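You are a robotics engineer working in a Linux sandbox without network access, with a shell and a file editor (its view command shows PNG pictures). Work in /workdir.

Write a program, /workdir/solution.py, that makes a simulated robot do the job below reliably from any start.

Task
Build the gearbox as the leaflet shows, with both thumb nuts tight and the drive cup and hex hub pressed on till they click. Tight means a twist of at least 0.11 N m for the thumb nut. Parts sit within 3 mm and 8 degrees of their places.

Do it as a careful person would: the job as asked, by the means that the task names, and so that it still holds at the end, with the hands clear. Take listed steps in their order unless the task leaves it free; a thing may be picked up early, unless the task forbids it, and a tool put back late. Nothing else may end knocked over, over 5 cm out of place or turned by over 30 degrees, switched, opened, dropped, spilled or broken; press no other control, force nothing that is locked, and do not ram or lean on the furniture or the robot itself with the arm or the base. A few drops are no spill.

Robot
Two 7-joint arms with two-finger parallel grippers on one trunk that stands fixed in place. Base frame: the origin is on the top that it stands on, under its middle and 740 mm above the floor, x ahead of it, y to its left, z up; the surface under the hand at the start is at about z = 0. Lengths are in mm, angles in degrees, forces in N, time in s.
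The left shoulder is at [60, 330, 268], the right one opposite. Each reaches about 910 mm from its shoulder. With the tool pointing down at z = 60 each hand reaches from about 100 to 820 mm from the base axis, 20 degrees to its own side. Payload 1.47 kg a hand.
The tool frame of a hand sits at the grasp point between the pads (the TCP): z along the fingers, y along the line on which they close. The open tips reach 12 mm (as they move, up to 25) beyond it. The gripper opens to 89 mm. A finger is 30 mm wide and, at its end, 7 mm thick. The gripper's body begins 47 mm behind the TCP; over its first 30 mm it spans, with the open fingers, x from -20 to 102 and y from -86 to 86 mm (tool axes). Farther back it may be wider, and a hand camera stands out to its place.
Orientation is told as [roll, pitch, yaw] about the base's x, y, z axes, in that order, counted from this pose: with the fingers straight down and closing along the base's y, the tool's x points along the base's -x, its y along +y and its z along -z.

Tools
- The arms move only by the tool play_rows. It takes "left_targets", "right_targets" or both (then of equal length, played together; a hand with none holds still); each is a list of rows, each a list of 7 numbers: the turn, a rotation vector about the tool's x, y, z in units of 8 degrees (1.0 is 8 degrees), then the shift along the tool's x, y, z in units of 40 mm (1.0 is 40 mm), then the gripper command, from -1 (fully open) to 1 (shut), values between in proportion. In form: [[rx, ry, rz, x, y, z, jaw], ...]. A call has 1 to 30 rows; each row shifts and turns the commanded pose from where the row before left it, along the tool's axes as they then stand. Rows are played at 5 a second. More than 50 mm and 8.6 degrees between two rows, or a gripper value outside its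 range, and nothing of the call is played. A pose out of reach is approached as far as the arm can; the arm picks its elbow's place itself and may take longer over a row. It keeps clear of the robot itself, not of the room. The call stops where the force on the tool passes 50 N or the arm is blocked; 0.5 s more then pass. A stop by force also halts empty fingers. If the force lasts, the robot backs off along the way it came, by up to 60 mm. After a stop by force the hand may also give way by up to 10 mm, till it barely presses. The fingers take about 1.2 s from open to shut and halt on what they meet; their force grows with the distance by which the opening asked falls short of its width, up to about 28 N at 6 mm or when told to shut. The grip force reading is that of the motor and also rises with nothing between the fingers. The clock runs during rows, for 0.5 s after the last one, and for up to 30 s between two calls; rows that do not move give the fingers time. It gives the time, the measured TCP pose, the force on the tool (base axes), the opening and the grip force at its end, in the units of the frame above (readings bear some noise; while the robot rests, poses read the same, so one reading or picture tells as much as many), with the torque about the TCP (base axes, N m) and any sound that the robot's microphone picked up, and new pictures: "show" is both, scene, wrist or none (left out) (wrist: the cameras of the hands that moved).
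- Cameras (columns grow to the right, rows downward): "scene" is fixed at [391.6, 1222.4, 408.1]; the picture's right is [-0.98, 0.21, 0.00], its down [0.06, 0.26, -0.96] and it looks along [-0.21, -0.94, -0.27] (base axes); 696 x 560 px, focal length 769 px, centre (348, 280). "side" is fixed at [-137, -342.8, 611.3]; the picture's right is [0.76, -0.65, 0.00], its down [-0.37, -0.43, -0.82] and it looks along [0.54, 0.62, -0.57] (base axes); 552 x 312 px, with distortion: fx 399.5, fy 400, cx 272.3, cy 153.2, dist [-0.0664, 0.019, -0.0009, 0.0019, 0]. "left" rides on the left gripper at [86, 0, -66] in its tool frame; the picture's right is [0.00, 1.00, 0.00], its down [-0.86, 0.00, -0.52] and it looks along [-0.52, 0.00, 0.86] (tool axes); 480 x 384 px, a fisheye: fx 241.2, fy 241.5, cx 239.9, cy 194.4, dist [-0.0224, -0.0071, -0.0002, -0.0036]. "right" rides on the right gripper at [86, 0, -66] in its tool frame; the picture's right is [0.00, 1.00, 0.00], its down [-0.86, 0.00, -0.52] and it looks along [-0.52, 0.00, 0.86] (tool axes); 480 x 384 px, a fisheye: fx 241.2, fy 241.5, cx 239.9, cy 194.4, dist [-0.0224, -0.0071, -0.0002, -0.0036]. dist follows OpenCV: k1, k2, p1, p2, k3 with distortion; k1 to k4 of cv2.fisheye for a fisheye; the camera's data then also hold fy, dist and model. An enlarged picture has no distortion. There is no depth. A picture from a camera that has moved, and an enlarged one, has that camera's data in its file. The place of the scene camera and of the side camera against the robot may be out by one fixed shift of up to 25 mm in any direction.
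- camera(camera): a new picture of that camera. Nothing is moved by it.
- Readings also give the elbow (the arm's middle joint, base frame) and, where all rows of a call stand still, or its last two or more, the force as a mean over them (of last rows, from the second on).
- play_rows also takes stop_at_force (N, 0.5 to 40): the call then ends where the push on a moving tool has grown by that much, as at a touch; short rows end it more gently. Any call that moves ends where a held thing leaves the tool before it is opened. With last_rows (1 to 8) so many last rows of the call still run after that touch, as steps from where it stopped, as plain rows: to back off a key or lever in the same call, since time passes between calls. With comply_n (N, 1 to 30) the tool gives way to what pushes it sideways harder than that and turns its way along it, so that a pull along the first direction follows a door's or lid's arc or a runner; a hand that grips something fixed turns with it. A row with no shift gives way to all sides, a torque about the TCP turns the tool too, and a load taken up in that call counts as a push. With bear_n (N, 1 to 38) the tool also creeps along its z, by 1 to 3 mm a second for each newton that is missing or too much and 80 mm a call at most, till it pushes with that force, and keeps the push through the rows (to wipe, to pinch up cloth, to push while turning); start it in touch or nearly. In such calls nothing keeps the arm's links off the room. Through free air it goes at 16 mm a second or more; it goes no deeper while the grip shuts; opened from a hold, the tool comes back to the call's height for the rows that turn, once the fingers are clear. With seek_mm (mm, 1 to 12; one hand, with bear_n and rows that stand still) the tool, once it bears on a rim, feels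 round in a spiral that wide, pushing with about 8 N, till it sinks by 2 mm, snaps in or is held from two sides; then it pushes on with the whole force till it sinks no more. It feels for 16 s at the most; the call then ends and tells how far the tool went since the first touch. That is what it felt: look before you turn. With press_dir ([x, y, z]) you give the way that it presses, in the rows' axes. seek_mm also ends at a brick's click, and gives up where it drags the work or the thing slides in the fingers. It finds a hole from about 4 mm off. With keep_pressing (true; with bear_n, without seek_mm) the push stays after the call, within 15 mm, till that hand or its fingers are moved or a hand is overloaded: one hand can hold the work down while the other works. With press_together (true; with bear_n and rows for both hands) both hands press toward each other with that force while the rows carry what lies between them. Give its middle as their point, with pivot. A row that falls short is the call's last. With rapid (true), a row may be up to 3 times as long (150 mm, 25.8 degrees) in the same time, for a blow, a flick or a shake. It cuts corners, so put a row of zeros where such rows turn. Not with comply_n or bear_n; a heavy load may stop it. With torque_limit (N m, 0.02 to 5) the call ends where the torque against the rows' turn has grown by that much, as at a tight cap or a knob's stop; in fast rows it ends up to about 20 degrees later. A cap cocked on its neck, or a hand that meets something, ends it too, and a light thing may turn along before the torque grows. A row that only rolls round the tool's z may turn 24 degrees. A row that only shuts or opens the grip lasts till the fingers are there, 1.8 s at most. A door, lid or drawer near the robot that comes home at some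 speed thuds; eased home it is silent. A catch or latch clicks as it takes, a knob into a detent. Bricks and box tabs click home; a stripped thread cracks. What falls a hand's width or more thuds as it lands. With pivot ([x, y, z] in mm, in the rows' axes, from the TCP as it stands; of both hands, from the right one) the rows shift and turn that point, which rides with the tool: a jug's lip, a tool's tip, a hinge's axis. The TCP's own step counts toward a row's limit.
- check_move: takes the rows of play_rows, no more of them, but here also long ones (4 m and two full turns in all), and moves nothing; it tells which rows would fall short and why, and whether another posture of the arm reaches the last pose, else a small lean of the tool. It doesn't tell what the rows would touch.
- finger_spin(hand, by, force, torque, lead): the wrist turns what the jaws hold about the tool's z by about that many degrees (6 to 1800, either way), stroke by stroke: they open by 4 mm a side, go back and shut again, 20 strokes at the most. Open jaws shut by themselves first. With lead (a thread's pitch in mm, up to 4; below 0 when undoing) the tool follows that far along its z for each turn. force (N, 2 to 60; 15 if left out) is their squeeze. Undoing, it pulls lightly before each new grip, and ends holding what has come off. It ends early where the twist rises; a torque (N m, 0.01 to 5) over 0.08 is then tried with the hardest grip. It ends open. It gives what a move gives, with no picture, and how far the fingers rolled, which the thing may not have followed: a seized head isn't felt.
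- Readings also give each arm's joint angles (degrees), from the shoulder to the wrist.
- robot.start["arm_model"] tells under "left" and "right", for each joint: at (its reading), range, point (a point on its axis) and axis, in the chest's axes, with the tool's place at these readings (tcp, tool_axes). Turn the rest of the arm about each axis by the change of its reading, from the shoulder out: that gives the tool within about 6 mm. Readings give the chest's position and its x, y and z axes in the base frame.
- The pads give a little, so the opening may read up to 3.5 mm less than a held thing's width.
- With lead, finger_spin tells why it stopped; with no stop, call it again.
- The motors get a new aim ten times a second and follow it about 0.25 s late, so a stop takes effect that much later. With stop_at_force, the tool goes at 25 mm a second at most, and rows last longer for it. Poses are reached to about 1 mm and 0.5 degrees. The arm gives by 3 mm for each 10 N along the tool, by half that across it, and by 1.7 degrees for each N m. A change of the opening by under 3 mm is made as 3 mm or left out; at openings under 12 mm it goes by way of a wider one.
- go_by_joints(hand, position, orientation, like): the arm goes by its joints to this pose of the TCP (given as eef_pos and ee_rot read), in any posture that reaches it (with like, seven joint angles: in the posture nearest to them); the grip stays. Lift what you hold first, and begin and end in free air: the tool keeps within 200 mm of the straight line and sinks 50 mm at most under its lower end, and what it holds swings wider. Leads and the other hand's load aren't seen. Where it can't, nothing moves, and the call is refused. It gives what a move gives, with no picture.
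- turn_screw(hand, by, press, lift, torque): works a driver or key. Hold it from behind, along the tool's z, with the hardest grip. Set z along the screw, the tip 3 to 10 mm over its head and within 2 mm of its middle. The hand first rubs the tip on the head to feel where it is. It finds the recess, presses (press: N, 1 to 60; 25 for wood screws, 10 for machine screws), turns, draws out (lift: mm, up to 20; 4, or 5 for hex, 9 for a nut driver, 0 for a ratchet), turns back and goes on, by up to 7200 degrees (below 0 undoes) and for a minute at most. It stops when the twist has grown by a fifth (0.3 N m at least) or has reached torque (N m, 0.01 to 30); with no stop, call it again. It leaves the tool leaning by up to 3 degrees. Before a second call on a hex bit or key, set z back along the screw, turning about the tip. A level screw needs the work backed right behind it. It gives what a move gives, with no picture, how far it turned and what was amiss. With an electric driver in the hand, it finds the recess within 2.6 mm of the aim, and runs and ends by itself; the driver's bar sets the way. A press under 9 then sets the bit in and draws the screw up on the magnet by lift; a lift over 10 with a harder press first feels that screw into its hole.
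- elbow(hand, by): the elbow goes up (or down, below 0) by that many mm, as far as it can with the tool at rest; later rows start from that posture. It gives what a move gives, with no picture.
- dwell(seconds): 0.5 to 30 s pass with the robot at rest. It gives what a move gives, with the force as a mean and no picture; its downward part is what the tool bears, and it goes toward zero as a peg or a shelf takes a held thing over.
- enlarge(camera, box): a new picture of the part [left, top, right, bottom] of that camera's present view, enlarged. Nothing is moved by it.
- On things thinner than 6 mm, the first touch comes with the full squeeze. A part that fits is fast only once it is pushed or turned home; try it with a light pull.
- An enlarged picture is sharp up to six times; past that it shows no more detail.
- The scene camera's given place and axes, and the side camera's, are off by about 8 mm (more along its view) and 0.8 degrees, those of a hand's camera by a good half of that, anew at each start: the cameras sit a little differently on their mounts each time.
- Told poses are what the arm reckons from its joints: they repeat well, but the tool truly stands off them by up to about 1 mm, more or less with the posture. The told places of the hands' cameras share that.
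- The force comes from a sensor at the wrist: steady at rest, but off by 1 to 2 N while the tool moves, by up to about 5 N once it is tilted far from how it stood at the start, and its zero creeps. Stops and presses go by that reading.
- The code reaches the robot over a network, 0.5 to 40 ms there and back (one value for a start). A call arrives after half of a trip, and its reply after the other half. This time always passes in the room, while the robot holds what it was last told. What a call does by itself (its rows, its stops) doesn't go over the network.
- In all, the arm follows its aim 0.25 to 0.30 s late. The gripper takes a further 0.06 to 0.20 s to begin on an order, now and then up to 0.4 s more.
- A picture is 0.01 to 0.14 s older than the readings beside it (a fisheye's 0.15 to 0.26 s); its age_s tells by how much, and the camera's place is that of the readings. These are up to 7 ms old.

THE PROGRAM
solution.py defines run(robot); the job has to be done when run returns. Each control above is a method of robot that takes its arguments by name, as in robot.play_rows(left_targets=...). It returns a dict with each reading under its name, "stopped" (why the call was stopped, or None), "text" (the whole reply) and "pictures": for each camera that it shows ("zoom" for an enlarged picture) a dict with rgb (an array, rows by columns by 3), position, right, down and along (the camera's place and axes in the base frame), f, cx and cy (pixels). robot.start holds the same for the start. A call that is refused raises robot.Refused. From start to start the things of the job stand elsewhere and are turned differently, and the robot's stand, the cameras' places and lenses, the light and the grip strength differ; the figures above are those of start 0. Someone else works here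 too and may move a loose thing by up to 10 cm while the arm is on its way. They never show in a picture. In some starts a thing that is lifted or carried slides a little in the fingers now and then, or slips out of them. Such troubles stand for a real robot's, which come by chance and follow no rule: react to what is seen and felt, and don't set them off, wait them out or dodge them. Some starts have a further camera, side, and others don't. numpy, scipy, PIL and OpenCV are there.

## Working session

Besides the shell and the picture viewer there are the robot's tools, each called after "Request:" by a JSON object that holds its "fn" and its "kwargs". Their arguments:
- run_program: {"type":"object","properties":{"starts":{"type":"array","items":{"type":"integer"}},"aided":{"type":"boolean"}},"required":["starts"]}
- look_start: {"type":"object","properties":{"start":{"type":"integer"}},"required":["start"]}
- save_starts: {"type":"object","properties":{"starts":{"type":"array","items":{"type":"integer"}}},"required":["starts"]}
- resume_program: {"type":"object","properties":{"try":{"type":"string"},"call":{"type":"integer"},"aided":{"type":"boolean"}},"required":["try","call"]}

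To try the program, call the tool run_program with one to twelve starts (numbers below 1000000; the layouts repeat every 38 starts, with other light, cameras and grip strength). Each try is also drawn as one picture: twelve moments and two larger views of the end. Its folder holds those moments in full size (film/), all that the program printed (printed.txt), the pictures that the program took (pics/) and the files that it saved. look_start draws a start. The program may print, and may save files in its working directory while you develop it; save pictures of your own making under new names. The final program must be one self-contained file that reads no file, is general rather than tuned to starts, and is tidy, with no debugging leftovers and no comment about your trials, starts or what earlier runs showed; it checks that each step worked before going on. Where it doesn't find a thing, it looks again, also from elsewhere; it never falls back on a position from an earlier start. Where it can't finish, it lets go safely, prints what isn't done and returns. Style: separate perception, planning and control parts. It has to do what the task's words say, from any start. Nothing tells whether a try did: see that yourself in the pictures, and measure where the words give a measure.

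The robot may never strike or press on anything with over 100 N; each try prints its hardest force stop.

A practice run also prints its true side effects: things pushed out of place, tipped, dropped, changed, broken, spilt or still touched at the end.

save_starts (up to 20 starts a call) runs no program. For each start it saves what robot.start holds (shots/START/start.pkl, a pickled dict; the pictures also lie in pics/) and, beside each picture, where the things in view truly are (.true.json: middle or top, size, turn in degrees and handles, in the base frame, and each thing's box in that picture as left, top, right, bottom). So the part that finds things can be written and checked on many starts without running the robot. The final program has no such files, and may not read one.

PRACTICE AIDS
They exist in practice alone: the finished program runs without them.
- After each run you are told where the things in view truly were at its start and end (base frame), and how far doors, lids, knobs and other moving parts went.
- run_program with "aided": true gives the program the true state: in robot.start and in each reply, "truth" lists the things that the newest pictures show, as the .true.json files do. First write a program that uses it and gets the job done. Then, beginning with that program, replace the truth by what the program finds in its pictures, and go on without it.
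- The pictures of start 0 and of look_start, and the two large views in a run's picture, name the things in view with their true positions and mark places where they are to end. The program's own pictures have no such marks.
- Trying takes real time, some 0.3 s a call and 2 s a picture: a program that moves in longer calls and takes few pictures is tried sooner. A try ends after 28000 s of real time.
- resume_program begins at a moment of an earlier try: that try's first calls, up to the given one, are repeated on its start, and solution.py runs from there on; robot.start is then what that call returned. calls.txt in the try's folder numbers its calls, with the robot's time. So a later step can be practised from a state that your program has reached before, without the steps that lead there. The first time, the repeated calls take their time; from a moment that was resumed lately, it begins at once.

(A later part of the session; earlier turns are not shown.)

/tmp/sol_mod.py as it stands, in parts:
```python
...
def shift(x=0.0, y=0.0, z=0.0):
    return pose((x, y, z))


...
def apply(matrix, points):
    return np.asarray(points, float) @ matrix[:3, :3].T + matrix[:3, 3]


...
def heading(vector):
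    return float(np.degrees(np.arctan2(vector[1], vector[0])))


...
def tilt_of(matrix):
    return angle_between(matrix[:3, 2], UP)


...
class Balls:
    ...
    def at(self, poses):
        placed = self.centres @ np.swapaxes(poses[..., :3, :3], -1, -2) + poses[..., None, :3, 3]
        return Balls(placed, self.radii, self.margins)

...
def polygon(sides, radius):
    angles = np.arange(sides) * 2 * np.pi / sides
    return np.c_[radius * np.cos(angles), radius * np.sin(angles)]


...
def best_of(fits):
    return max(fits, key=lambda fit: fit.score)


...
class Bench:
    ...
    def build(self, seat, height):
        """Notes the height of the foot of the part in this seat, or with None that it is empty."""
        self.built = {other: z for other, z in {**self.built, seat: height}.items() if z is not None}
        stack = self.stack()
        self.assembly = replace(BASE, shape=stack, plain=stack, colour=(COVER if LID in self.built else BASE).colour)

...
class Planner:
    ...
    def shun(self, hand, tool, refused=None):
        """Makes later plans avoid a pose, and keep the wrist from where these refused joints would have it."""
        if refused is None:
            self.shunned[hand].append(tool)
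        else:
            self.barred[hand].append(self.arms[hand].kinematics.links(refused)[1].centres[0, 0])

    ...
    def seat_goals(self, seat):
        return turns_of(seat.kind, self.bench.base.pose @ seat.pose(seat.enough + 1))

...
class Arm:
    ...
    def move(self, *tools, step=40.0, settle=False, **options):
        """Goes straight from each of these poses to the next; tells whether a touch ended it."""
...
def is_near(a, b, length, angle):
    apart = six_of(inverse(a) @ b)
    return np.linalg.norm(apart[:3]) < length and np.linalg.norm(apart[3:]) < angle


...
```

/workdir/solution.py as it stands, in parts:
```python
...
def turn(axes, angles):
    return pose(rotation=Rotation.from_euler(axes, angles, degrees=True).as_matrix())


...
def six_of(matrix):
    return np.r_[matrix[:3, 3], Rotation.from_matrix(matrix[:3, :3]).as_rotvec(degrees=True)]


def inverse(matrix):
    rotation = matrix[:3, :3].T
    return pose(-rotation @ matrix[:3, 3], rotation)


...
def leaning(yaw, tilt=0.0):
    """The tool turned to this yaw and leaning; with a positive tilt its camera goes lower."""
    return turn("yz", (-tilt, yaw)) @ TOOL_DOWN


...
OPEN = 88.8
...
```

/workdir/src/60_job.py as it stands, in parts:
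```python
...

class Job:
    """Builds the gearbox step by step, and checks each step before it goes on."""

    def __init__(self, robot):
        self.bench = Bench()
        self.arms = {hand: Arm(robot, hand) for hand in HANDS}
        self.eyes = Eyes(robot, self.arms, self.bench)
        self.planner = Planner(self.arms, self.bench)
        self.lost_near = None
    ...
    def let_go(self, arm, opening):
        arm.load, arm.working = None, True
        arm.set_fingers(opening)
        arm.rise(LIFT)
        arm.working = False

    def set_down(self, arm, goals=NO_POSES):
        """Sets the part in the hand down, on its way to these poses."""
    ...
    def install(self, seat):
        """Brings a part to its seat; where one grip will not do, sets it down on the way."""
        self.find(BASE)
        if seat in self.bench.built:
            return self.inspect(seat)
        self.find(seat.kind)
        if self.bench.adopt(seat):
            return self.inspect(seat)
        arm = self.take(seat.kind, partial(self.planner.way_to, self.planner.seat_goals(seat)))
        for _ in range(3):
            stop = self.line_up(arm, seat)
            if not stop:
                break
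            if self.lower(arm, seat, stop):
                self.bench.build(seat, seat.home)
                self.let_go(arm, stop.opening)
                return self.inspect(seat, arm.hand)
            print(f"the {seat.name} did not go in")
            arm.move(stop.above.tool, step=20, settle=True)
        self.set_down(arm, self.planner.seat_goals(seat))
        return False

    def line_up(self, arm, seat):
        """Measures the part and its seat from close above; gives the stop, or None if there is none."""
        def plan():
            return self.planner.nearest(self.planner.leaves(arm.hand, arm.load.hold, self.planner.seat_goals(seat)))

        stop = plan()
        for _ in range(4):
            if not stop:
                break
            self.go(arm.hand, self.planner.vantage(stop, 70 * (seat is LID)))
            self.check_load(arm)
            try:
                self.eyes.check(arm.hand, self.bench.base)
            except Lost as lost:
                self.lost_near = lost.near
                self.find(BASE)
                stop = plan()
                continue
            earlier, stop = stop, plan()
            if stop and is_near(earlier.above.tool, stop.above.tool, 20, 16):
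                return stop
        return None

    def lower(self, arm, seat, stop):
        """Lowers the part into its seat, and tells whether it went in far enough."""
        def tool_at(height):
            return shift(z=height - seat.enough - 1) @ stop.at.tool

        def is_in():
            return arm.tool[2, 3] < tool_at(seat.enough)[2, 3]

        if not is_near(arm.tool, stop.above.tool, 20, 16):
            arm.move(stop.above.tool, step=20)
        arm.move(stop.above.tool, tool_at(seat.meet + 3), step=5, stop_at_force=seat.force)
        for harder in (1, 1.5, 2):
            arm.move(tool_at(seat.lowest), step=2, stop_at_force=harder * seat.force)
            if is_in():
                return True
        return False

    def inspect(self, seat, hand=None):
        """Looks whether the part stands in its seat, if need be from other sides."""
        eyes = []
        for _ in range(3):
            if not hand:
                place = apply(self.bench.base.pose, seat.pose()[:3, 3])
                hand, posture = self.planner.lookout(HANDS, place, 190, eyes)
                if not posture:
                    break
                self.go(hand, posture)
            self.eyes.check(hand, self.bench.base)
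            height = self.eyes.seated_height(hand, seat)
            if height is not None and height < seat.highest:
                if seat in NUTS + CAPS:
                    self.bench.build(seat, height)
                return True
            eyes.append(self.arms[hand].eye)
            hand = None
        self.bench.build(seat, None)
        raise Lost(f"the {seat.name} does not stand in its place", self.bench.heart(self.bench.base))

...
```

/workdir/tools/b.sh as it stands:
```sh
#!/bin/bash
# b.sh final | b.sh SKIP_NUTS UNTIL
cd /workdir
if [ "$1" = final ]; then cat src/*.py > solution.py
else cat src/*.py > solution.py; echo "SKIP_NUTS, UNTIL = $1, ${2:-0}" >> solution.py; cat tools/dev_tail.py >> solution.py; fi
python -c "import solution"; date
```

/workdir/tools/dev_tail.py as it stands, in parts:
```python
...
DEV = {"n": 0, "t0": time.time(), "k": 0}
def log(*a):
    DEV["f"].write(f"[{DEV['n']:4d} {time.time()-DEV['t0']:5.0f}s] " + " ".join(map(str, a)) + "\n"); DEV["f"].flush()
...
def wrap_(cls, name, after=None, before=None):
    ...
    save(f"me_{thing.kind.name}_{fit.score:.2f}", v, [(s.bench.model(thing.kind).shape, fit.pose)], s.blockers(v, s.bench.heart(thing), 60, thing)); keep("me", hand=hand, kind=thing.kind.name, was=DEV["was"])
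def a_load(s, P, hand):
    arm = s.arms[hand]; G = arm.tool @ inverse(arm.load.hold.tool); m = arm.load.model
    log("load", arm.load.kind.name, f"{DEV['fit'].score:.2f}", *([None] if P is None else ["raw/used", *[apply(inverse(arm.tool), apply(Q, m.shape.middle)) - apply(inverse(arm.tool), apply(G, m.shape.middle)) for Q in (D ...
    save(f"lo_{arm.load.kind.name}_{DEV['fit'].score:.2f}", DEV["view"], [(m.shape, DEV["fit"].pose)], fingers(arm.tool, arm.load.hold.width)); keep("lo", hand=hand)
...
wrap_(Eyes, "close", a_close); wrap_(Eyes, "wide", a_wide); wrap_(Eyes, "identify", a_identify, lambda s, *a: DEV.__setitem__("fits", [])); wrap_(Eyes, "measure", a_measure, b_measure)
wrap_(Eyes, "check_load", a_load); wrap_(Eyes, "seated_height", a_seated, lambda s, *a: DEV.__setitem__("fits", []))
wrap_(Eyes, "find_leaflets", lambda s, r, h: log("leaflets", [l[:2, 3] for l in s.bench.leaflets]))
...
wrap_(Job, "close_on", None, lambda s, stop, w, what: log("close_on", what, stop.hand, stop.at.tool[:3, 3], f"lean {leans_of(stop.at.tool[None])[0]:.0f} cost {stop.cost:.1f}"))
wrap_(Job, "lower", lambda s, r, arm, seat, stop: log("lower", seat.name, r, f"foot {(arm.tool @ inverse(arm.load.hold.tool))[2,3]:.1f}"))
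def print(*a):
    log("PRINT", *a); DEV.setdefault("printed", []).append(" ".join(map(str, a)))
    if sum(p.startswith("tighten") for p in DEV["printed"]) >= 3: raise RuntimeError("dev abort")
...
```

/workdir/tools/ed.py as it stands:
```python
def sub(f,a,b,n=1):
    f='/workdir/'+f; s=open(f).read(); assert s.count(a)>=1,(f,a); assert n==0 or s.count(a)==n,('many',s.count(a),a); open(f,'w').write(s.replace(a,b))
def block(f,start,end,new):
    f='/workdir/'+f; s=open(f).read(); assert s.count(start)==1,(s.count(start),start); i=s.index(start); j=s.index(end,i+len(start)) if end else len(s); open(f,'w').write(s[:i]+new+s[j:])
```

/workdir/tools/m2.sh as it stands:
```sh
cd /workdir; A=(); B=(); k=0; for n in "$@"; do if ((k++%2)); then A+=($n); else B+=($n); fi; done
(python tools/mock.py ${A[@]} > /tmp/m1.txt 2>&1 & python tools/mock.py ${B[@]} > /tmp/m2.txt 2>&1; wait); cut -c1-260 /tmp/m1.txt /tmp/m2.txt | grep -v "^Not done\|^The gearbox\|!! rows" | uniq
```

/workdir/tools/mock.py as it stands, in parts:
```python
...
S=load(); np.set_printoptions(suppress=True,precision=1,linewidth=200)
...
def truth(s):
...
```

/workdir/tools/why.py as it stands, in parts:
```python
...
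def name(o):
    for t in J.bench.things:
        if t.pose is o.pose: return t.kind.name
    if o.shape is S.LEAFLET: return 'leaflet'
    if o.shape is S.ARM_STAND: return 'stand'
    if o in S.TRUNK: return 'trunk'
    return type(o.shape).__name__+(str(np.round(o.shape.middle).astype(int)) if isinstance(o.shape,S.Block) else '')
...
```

```bash
cd /workdir; python - <<'EOF'
import sys; sys.path.insert(0,'tools')
from ed import *
block('src/60_job.py','''        for _ in range(3):
            stop = self.line_up(arm, seat)''','''    def line_up''','''        for asides in GROPES:
            stop = self.line_up(arm, seat)
            if not stop:
                break
            if self.lower(arm, seat, stop, asides):
                self.bench.build(seat, seat.home)
                self.let_go(arm, stop.opening)
                return self.inspect(seat, arm.hand)
            print(f"the {seat.name} did not go in")
            self.planner.shun(arm.hand, stop.at.tool)
            arm.move(stop.above.tool, step=20, settle=True)
        self.set_down(arm, self.planner.seat_goals(seat))
        return False

''')
block('src/60_job.py','''    def lower(self''','''    def inspect''','''    def lower(self, arm, seat, stop, asides):
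        """Lowers the part into its seat, or else this far beside it; tells whether it went in far enough."""
        def tool_at(height, aside=(0, 0)):
            return shift(*aside, height - seat.enough - 1) @ stop.at.tool

        if not is_near(arm.tool, stop.above.tool, 20, 16):
            arm.move(stop.above.tool, step=20)
        arm.move(stop.above.tool, tool_at(seat.meet + 3), step=5, stop_at_force=seat.force)
        for aside in ((0, 0), *asides):
            if any(aside):
                arm.move(tool_at(seat.meet + 3, aside), step=5)
            for harder in (1, 1.5, 2)[:2 if any(aside) else 3]:
                arm.move(tool_at(seat.lowest, aside), step=2, stop_at_force=harder * seat.force)
                if arm.tool[2, 3] < tool_at(seat.enough)[2, 3]:
                    return True
        return False

''')
sub('src/60_job.py','''class Job:''','''GROPES = ((), polygon(4, 1.3), polygon(6, 2.2))


class Job:''')
sub('tools/dev_tail.py','lambda s, r, arm, seat, stop: log("lower"','lambda s, r, arm, seat, stop, asides: log("lower"')
sub('tools/dev_tail.py','''def a_load(s, P, hand):
''','''def a_load(s, P, hand):
    DEV["fit"] = best_of(DEV["fits"])
''')
sub('tools/dev_tail.py','wrap_(Eyes, "check_load", a_load)','wrap_(Eyes, "check_load", a_load, lambda s, *a: DEV.__setitem__("fits", []))')
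EOF
tools/b.sh final; sed -n 60,100p tools/mock.py | cut -c1-200; bash tools/m2.sh $(seq 0 19)
```

```text
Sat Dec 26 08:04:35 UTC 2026
    c=J.close_on
    def close_on(stop,width,what):
        R.want[stop.hand]=width; log.append(f"{what.split()[-1][:4]}:{stop.hand[0]}{S.leans_of(stop.at.tool[None])[0]:.0f}"); c(stop,width,what); R.want[stop.hand]=0; R.w[stop.hand]=width; R.want[stop
    J.close_on=close_on
    lo=J.lower
    def lower(arm,seat,stop): log[-1]+=f">{S.leans_of(stop.at.tool[None])[0]:.0f}"; return lo(arm,seat,stop)
    J.lower=lower
    sd=J.set_down
    def set_down(arm,goals=S.NO_POSES): sd(arm,goals); log[-1]+=f">REST{S.tilt_of(B.things[-1].pose):.0f}"
    J.set_down=set_down
    def run_down(stop,arc): log.append(f'arc{arc:.0f}'); J.arms[stop.hand].move(stop.at.tool)
    J.run_down=run_down; J.steps=[(n,(lambda s=s:s() or True) if n.startswith('press') else s) for n,s in J.steps]
    return R,J,W,log
if __name__=='__main__':
    for n in map(int,sys.argv[1:] or range(38)):
        np.random.seed(n); R,J,W,log=make(n); t=time.time()
        miss=[k.name for k in S.KINDS if sum(w.kind is k for w in W)<k.count and k.sections]
        if miss: print(n,'truth lacks',miss); continue
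        J.run(); print(n,f'{time.time()-t:.0f}s calls {R.n} swings {R.swings}',' '.join(l for l in log if not l.endswith('0>0') or len(l.split(':')[1])>4),flush=True)
Traceback (most recent call last):
  File "/workdir/tools/mock.py", line 78, in <module>
    J.run(); print(n,f'{time.time()-t:.0f}s calls {R.n} swings {R.swings}',' '.join(l for l in log if not l.endswith('0>0') or len(l.split(':')[1])>4),flush=True)
    ~~~~~^^
  File "/tmp/sol_mod.py", line 2164, in run
    while self.steps and self.attempt(*self.steps[0]):
                         ~~~~~~~~~~~~^^^^^^^^^^^^^^^^
  File "/tmp/sol_mod.py", line 2175, in attempt
    if step():
       ~~~~^^
  File "/tmp/sol_mod.py", line 2404, in install
    if self.lower(arm, seat, stop, asides):
       ~~~~~~~~~~^^^^^^^^^^^^^^^^^^^^^^^^^
TypeError: make.<locals>.lower() takes 3 positional arguments but 4 were given
Traceback (most recent call last):
  File "/workdir/tools/mock.py", line 78, in <module>
    J.run(); print(n,f'{time.time()-t:.0f}s calls {R.n} swings {R.swings}',' '.join(l for l in log if not l.endswith('0>0') or len(l.split(':')[1])>4),flush=True)
    ~~~~~^^
  File "/tmp/sol_mod.py", line 2164, in run
    while self.steps and self.attempt(*self.steps[0]):
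                         ~~~~~~~~~~~~^^^^^^^^^^^^^^^^
  File "/tmp/sol_mod.py", line 2175, in attempt
    if step():
       ~~~~^^
  File "/tmp/sol_mod.py", line 2404, in install
    if self.lower(arm, seat, stop, asides):
       ~~~~~~~~~~^^^^^^^^^^^^^^^^^^^^^^^^^
TypeError: make.<locals>.lower() takes 3 positional arguments but 4 were given
```

```bash
cd /workdir; bash tools/m2.sh $(seq 20 37)
```

```text
Traceback (most recent call last):
  File "/workdir/tools/mock.py", line 78, in <module>
    J.run(); print(n,f'{time.time()-t:.0f}s calls {R.n} swings {R.swings}',' '.join(l for l in log if not l.endswith('0>0') or len(l.split(':')[1])>4),flush=True)
    ~~~~~^^
  File "/tmp/sol_mod.py", line 2164, in run
    while self.steps and self.attempt(*self.steps[0]):
                         ~~~~~~~~~~~~^^^^^^^^^^^^^^^^
  File "/tmp/sol_mod.py", line 2175, in attempt
    if step():
       ~~~~^^
  File "/tmp/sol_mod.py", line 2404, in install
    if self.lower(arm, seat, stop, asides):
       ~~~~~~~~~~^^^^^^^^^^^^^^^^^^^^^^^^^
TypeError: make.<locals>.lower() takes 3 positional arguments but 4 were given
Traceback (most recent call last):
  File "/workdir/tools/mock.py", line 78, in <module>
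    J.run(); print(n,f'{time.time()-t:.0f}s calls {R.n} swings {R.swings}',' '.join(l for l in log if not l.endswith('0>0') or len(l.split(':')[1])>4),flush=True)
    ~~~~~^^
  File "/tmp/sol_mod.py", line 2164, in run
    while self.steps and self.attempt(*self.steps[0]):
                         ~~~~~~~~~~~~^^^^^^^^^^^^^^^^
  File "/tmp/sol_mod.py", line 2175, in attempt
    if step():
       ~~~~^^
  File "/tmp/sol_mod.py", line 2404, in install
    if self.lower(arm, seat, stop, asides):
       ~~~~~~~~~~^^^^^^^^^^^^^^^^^^^^^^^^^
TypeError: make.<locals>.lower() takes 3 positional arguments but 4 were given
```

```bash
cd /workdir; sed -i 's/def lower(arm,seat,stop): \(.*\)return lo(arm,seat,stop)/def lower(arm,seat,stop,a): \1return lo(arm,seat,stop,a)/' tools/mock.py; bash tools/m2.sh $(seq 0 19) | cut -c1-230 | sed -E 's/ calls [0-9]+ swings [0-9]+//'
```

```text
1 15s gear:l8>30 cove:l15>15 gear:r35 arc216 gear:r50 arc216 cup:r30>60 hub:l28>60
fit the drive cup: there is no free route for the right arm
3 29s bear:r30>30 bear:l30>30 gear:l15>15 gear:l30>30 gear:r35 arc228 gear:l60 arc264 bear:l30>30 bear:l30>30 bear:l30>REST0 cup:r45>REST90 cup:r45>45 hub:l28>60
5 24s base:r0>REST0 gear:r30>30 gear:r35 arc228 gear:l35 arc264 cup:r0>REST90 cup:r30>60 hub:r28>60
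7 29s gear:r30>30 nut:r15>15 gear:l35 arc252 nut:r30>30 gear:r60 arc264 cup:r0>REST90 cup:r30>60 hub:r28>60
9 19s nut:r30>30 gear:r50 arc252 gear:l35 arc192 cup:r30>60 hub:r2>REST88 hub:r43>45
11 14s nut:r30>30 gear:r35 arc240 gear:l60 arc264 cup:l30>60 hub:r28>60
13 29s base:l30>REST0 bear:l30>30 bear:l30>30 gear:l35 arc240 gear:l35 arc204 cup:r45>45 hub:l30>REST88 hub:r43>45
15 17s gear:l35 arc264 gear:r35 arc204 cup:r30>60 hub:r2>REST88 hub:r28>60
17 27s bear:l30>30 bear:r30>30 gear:r15>15 gear:r15>15 nut:r30>30 gear:l50 arc264 nut:r15>15 gear:l50 arc264 bear:r30>30 cup:r45>45 hub:r43>45
19 14s gear:r30>30 gear:l35 arc192 gear:r60 arc264 cup:l30>60 hub:l28>60
0 34s bear:l30>30 bear:l30>30 nut:l15>15 gear:r35 arc216 gear:l35 arc180 bear:l30>30 cup:l30>REST90 cup:r30>60 hub:r43>45
2 17s base:r0>REST0 gear:l35 arc156 nut:r30>30 gear:l35 arc264 cup:l30>60 hub:r28>60
4 28s gear:r26>0 gear:r30>30 gear:l35 arc156 gear:l35 arc264 bear:l30>30 bear:l30>30 bear:l30>30 cup:r30>REST90 cup:r30>60 hub:r28>60
6 13s gear:r35 arc180 gear:l35 arc216 cup:r30>60 hub:r28>60
8 15s gear:r30>30 gear:r35 arc180 gear:r35 arc144 bear:r30>30 cup:r30>60 hub:r28>60
10 30s bear:r30>30 bear:l30>30 bear:l30>30 nut:l15>15 gear:r35 arc156 gear:r60 arc264 bear:l30>30 bear:l30>30 bear:l30>30 cup:r30>REST90 cup:r30>60 hub:r28>60
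fit the drive cup: neither hand can get at the drive cup
12 264s base:l0>REST0 gear:r50 arc216 gear:r35 arc216
14 15s gear:r60 arc264 gear:l35 arc204 cup:l30>60 hub:r43>45
16 28s base:l0>REST0 bear:l30>30 bear:l30>30 gear:l15>15 gear:l30>30 gear:l35 arc240 gear:l60 arc240 bear:l30>30 cup:l30>60 hub:l28>60
18 29s base:l0>REST0 bear:l30>30 gear:l30>30 gear:l35 arc132 gear:l35 arc204 cup:l45>45 hub:l30>REST88 hub:r28>60
```

```bash
cd /workdir; bash tools/m2.sh $(seq 20 37) | cut -c1-230 | sed -E 's/ calls [0-9]+ swings [0-9]+//'; grep -c "Not done" /tmp/m1.txt /tmp/m2.txt
```

```text
fit the IN thumb nut: there is no free route for the right arm
take the hands away: there is no free route for the right arm
21 33s gear:r15>15 nut:r60
23 25s base:l0>REST0 bear:l30>30 bear:l30>30 cove:l15>15 gear:l35 arc240 gear:l35 arc240 bear:l30>30 bear:l30>30 bear:l30>30 cup:r45>45 hub:r43>45
25 17s bear:l30>30 gear:r50 arc264 gear:l60 arc264 bear:l30>30 bear:l30>30 cup:r30>60 hub:l28>60
fit the hex hub: neither hand can get at the hex hub
27 162s base:l0>REST0 gear:r15>15 gear:l35 arc180 nut:r15>15 gear:l35 arc264 cup:l45>45
29 21s base:l30>REST0 bear:l30>30 gear:r35 arc264 gear:r35 arc156 cup:l0>REST90 cup:r30>60 hub:l58>30
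31 22s bear:l30>30 gear:l30>30 gear:r35 arc264 gear:l60 arc264 bear:l30>30 bear:l30>30 cup:l15>REST90 cup:r30>60 hub:l28>60
33 18s bear:l30>30 gear:l15>15 gear:l30>30 gear:r35 arc252 nut:l15>15 gear:l35 arc132 cup:r30>60 hub:r28>60
35 11s gear:r8>30 gear:l35 arc168 gear:l35 arc264 bear:l30>30 bear:l30>30 bear:l30>30 cup:r30>60 hub:r28>60
37 14s base:r0>REST0 gear:l50 arc264 nut:l15>15 gear:r60 arc264 bear:l30>30 bear:l30>30 bear:l30>30 cup:r30>60 hub:r28>60
20 15s base:l0>REST0 gear:r15>15 gear:l35 arc264 gear:r50 arc228 cup:l30>60 hub:l58>30
22 26s base:l15>REST0 nut:l15>15 gear:l35 arc264 gear:r35 arc204 cup:l30>60 hub:r43>45
24 25s bear:l30>30 bear:l30>30 gear:l15>15 gear:l15>15 gear:l35 arc240 gear:r60 arc264 cup:l30>60 hub:l28>60
fit the hex hub: neither hand can get at the hex hub
26 152s gear:r15>15 gear:l50 arc264 gear:r50 arc228 cup:r30>60
28 15s bear:l30>30 cove:r15>15 gear:r50 arc264 gear:r35 arc264 bear:l30>30 bear:l30>30 cup:l30>60 hub:l28>60
30 11s gear:r35 arc144 gear:r60 arc264 bear:l30>30 bear:l30>30 bear:l30>30 cup:l30>60 hub:l58>30
fit the OUT thumb nut: neither hand can get at the thumb nut
32 82s bear:l30>30 gear:r35 arc240
34 10s gear:r35 arc180 nut:r15>15 gear:l60 arc120 cup:r30>60 hub:r28>60
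36 14s gear:r30>30 gear:r60 arc168 gear:r35 arc204 cup:r30>60 hub:r2>REST88 hub:r43>45
/tmp/m1.txt:2
/tmp/m2.txt:2
```

```bash
cd /workdir; cat > /tmp/w3.py <<'EOF'
import sys; sys.path.insert(0,'/workdir/tools')
from mock import *
for n in range(38):
    np.random.seed(n); W,L=truth(n); o=[]
    for t in W:
        if not t.kind.sections or t.kind in (S.BASE,S.COVER): continue
        c=S.apply(t.pose,t.kind.shape.middle)
        for sy in (330,-330):
            r=np.hypot(c[0]-60,c[1]-sy)
            if r<128: o.append(f"{t.kind.name.split()[-1]}{'L' if sy>0 else 'R'} r{r:.0f} b{S.heading(c[:2]-(60,sy)):.0f} t{S.tilt_of(t.pose):.0f}")
        if np.hypot(*c[:2])<125: o.append(f"{t.kind.name.split()[-1]}T r{np.hypot(*c[:2]):.0f} b{S.heading(c):.0f}")
    if o: print(n,'; '.join(o))
EOF
python /tmp/w3.py; tail -12 tools/why.py | cut -c1-250
```

```text
0 cupL r112 b4 t90
2 nutR r127 b91 t0
3 bearingL r101 b-53 t0; gearT r89 b25
4 cupT r103 b-38
5 gearR r112 b-38 t0
7 gearR r121 b21 t0
8 gearR r126 b44 t0
9 nutR r118 b16 t0
10 bearingL r114 b-1 t0; bearingL r124 b-20 t0
12 cupR r98 b-59 t90
16 cupL r108 b43 t90
18 gearL r125 b-55 t0
19 gearR r96 b59 t0
20 hubT r102 b-38
21 nutR r108 b19 t0
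26 hubR r94 b-76 t88
27 hubR r106 b-23 t88
31 gearL r116 b-36 t0
32 nutR r85 b74 t0
33 gearL r126 b-30 t0
36 gearR r126 b79 t0
        if A.min()<1: out['arm:'+(['top']+[name(o) for o in obs if o is not K.stand]+['own'])[A.argmin()]]+=1; continue
        s=P.stops(hand,T[None],width,opening,obs); out[f'ok{s[0].cost:.0f}' if s else 'above']+=1
    return dict(out)
if __name__=='__main__':
  for t in [t for t in J.bench.things if sys.argv[2] in t.kind.name and t.kind.sections][:int(sys.argv[3]) if len(sys.argv)>3 else 1]:
    print(t.kind.name,t.pose[:3,3],'tilt',S.tilt_of(t.pose),'axis',t.pose[:3,2],'leaflets',[l[:2,3] for l in J.bench.leaflets],'base',J.bench.base.pose[:2,3])
    tot={}
    for h in S.holds_of(t.kind):
        tools=S.turns_of(t.kind,t.pose)@h.tool; lean=round(S.leans_of(tools).min()/15)*15
        for hand in S.HANDS:
            if lean<=60: tot.setdefault((lean,hand[0]),Counter()).update(why(hand,tools,h.width,h.width+7,P.obstacles(hand)))
    for k in sorted(tot): print(k,dict(tot[k]))
```

```bash
cd /workdir; tools/b.sh final; cat >> solution.py <<'EOF'

def run(robot):
    import pickle
    J = Job(robot); rng = np.random.default_rng(1); out = []
    for hand, n in (("right", 700), ("left", 250)):
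        arm = J.arms[hand]; c = arm.kinematics.shoulder[:2]
        b0 = heading(arm.tool[:2, 3] - c)
        for k in range(n):
            bearing = rng.uniform(-100, 85) * (1 if hand == "right" else -1)
            lean = rng.choice([30, 45, 60, 60]); off = rng.choice([0, 0, rng.uniform(-70, 70)]); w = rng.choice([0, 25, 40]); z = rng.choice([18, 25, 35, 50])
            def P(b, r, z, lean, off):
                return shift(*c, z) @ turn("z", b) @ shift(r) @ leaning(180 + off, -lean)
            tools = [arm.tool, P(b0, 380, 250, 0, 0), P((b0 + bearing) / 2, 380, 250, 0, 0), P(bearing, 380, 250, 0, 0), P(bearing, 260, z, lean, off)] + [P(bearing, r, z, lean, off) for r in np.arange(150, 65, -4)]
            st = [six_of(inverse(a) @ b) for a, b in itertools.pairwise(tools)]
            rows = [[*(s[3:] / 8), *(s[:3] / 40), 1 - 2 * w / OPEN] for s in st]
            try: t = robot.check_move(**{hand + "_targets": np.array(rows).tolist()})["text"]
            except robot.Refused as e: t = "REF " + str(e)
            out.append(dict(hand=hand, tools=tools, text=t, bearing=bearing, lean=lean, off=off, w=w, z=z))
    pickle.dump(out, open("probe.pkl", "wb")); print(len(out), out[0]["text"][:200])
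EOF
python -c "
import solution as S, numpy as np
T=S.shift(60,-330,20)@S.turn('z',0)@S.shift(100)@S.leaning(180,-45); print(np.round(T,2))"
```

```text
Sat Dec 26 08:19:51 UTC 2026
[[   0.71   -0.      0.71  160.  ]
 [  -0.     -1.     -0.   -330.  ]
 [   0.71    0.     -0.71   20.  ]
 [   0.      0.      0.      1.  ]]
```

```bash
cd /workdir && ls && wc -l src/*.py && tail -60 solution.py
```

```text
old
pics
runs
shots
solution.py
src
start0
tools
v
   129 src/00_head.py
   264 src/10_solids.py
   184 src/15_kit.py
   141 src/17_body.py
   227 src/20_view.py
    57 src/25_chart.py
   131 src/27_bench.py
   289 src/30_eyes.py
   547 src/40_plan.py
   169 src/50_arm.py
   444 src/60_job.py
  2582 total
        arm.set_fingers(0)
        return zero

    # ---- the drive cup and the hex hub ----

    def press(self, seat):
        """Presses a cap down its shaft with the shut fingertips, till it clicks."""
        self.find(BASE)
        if seat not in self.bench.built:
            return self.install(seat) and False
        stop = self.planner.pressing(seat)
        arm = self.arms[stop.hand]
        arm.set_fingers(0)
        self.go(arm.hand, stop.above)
        self.eyes.check(arm.hand, self.bench.base)
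        stop = self.planner.pressing(seat)
        if stop.hand != arm.hand or not is_near(arm.tool, stop.above.tool, 20, 16):
            return False
        snaps, arm.working = arm.snaps, True
        if not arm.move(stop.above.tool, shift(z=15) @ stop.at.tool, step=5, stop_at_force=4):
            arm.move(shift(z=-1) @ stop.at.tool, step=2, stop_at_force=4)
        for force in (15, 25, 35):
            if arm.snaps == snaps:
                arm.bear(force)
        foot = arm.tool[2, 3] - tip_reach(0) - seat.kind.shape.hull[:, 2].max()
        arm.let_up()
        arm.working = False
        arm.set_fingers(40)
        self.bench.build(seat, max(foot, CAP_PRESSED))
        return self.inspect(seat, arm.hand) and abs(foot - CAP_PRESSED) < (2.2 if arm.snaps > snaps else 1.3)


def carried(stop, before, now):
    """The stop, moved along with a thing that has gone from one pose to another."""
    motion = now @ inverse(before)
    return replace(stop, at=Posture(motion @ stop.at.tool, stop.at.joints),
                   above=Posture(motion @ stop.above.tool, stop.above.joints))


def run(robot):
    Job(robot).run()

def run(robot):
    import pickle
    J = Job(robot); rng = np.random.default_rng(1); out = []
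    for hand, n in (("right", 700), ("left", 250)):
        arm = J.arms[hand]; c = arm.kinematics.shoulder[:2]
        b0 = heading(arm.tool[:2, 3] - c)
        for k in range(n):
            bearing = rng.uniform(-100, 85) * (1 if hand == "right" else -1)
            lean = rng.choice([30, 45, 60, 60]); off = rng.choice([0, 0, rng.uniform(-70, 70)]); w = rng.choice([0, 25, 40]); z = rng.choice([18, 25, 35, 50])
            def P(b, r, z, lean, off):
                return shift(*c, z) @ turn("z", b) @ shift(r) @ leaning(180 + off, -lean)
            tools = [arm.tool, P(b0, 380, 250, 0, 0), P((b0 + bearing) / 2, 380, 250, 0, 0), P(bearing, 380, 250, 0, 0), P(bearing, 260, z, lean, off)] + [P(bearing, r, z, lean, off) for r in np.arange(150, 65, -4)]
            st = [six_of(inverse(a) @ b) for a, b in itertools.pairwise(tools)]
            rows = [[*(s[3:] / 8), *(s[:3] / 40), 1 - 2 * w / OPEN] for s in st]
            try: t = robot.check_move(**{hand + "_targets": np.array(rows).tolist()})["text"]
            except robot.Refused as e: t = "REF " + str(e)
            out.append(dict(hand=hand, tools=tools, text=t, bearing=bearing, lean=lean, off=off, w=w, z=z))
    pickle.dump(out, open("probe.pkl", "wb")); print(len(out), out[0]["text"][:200])
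```

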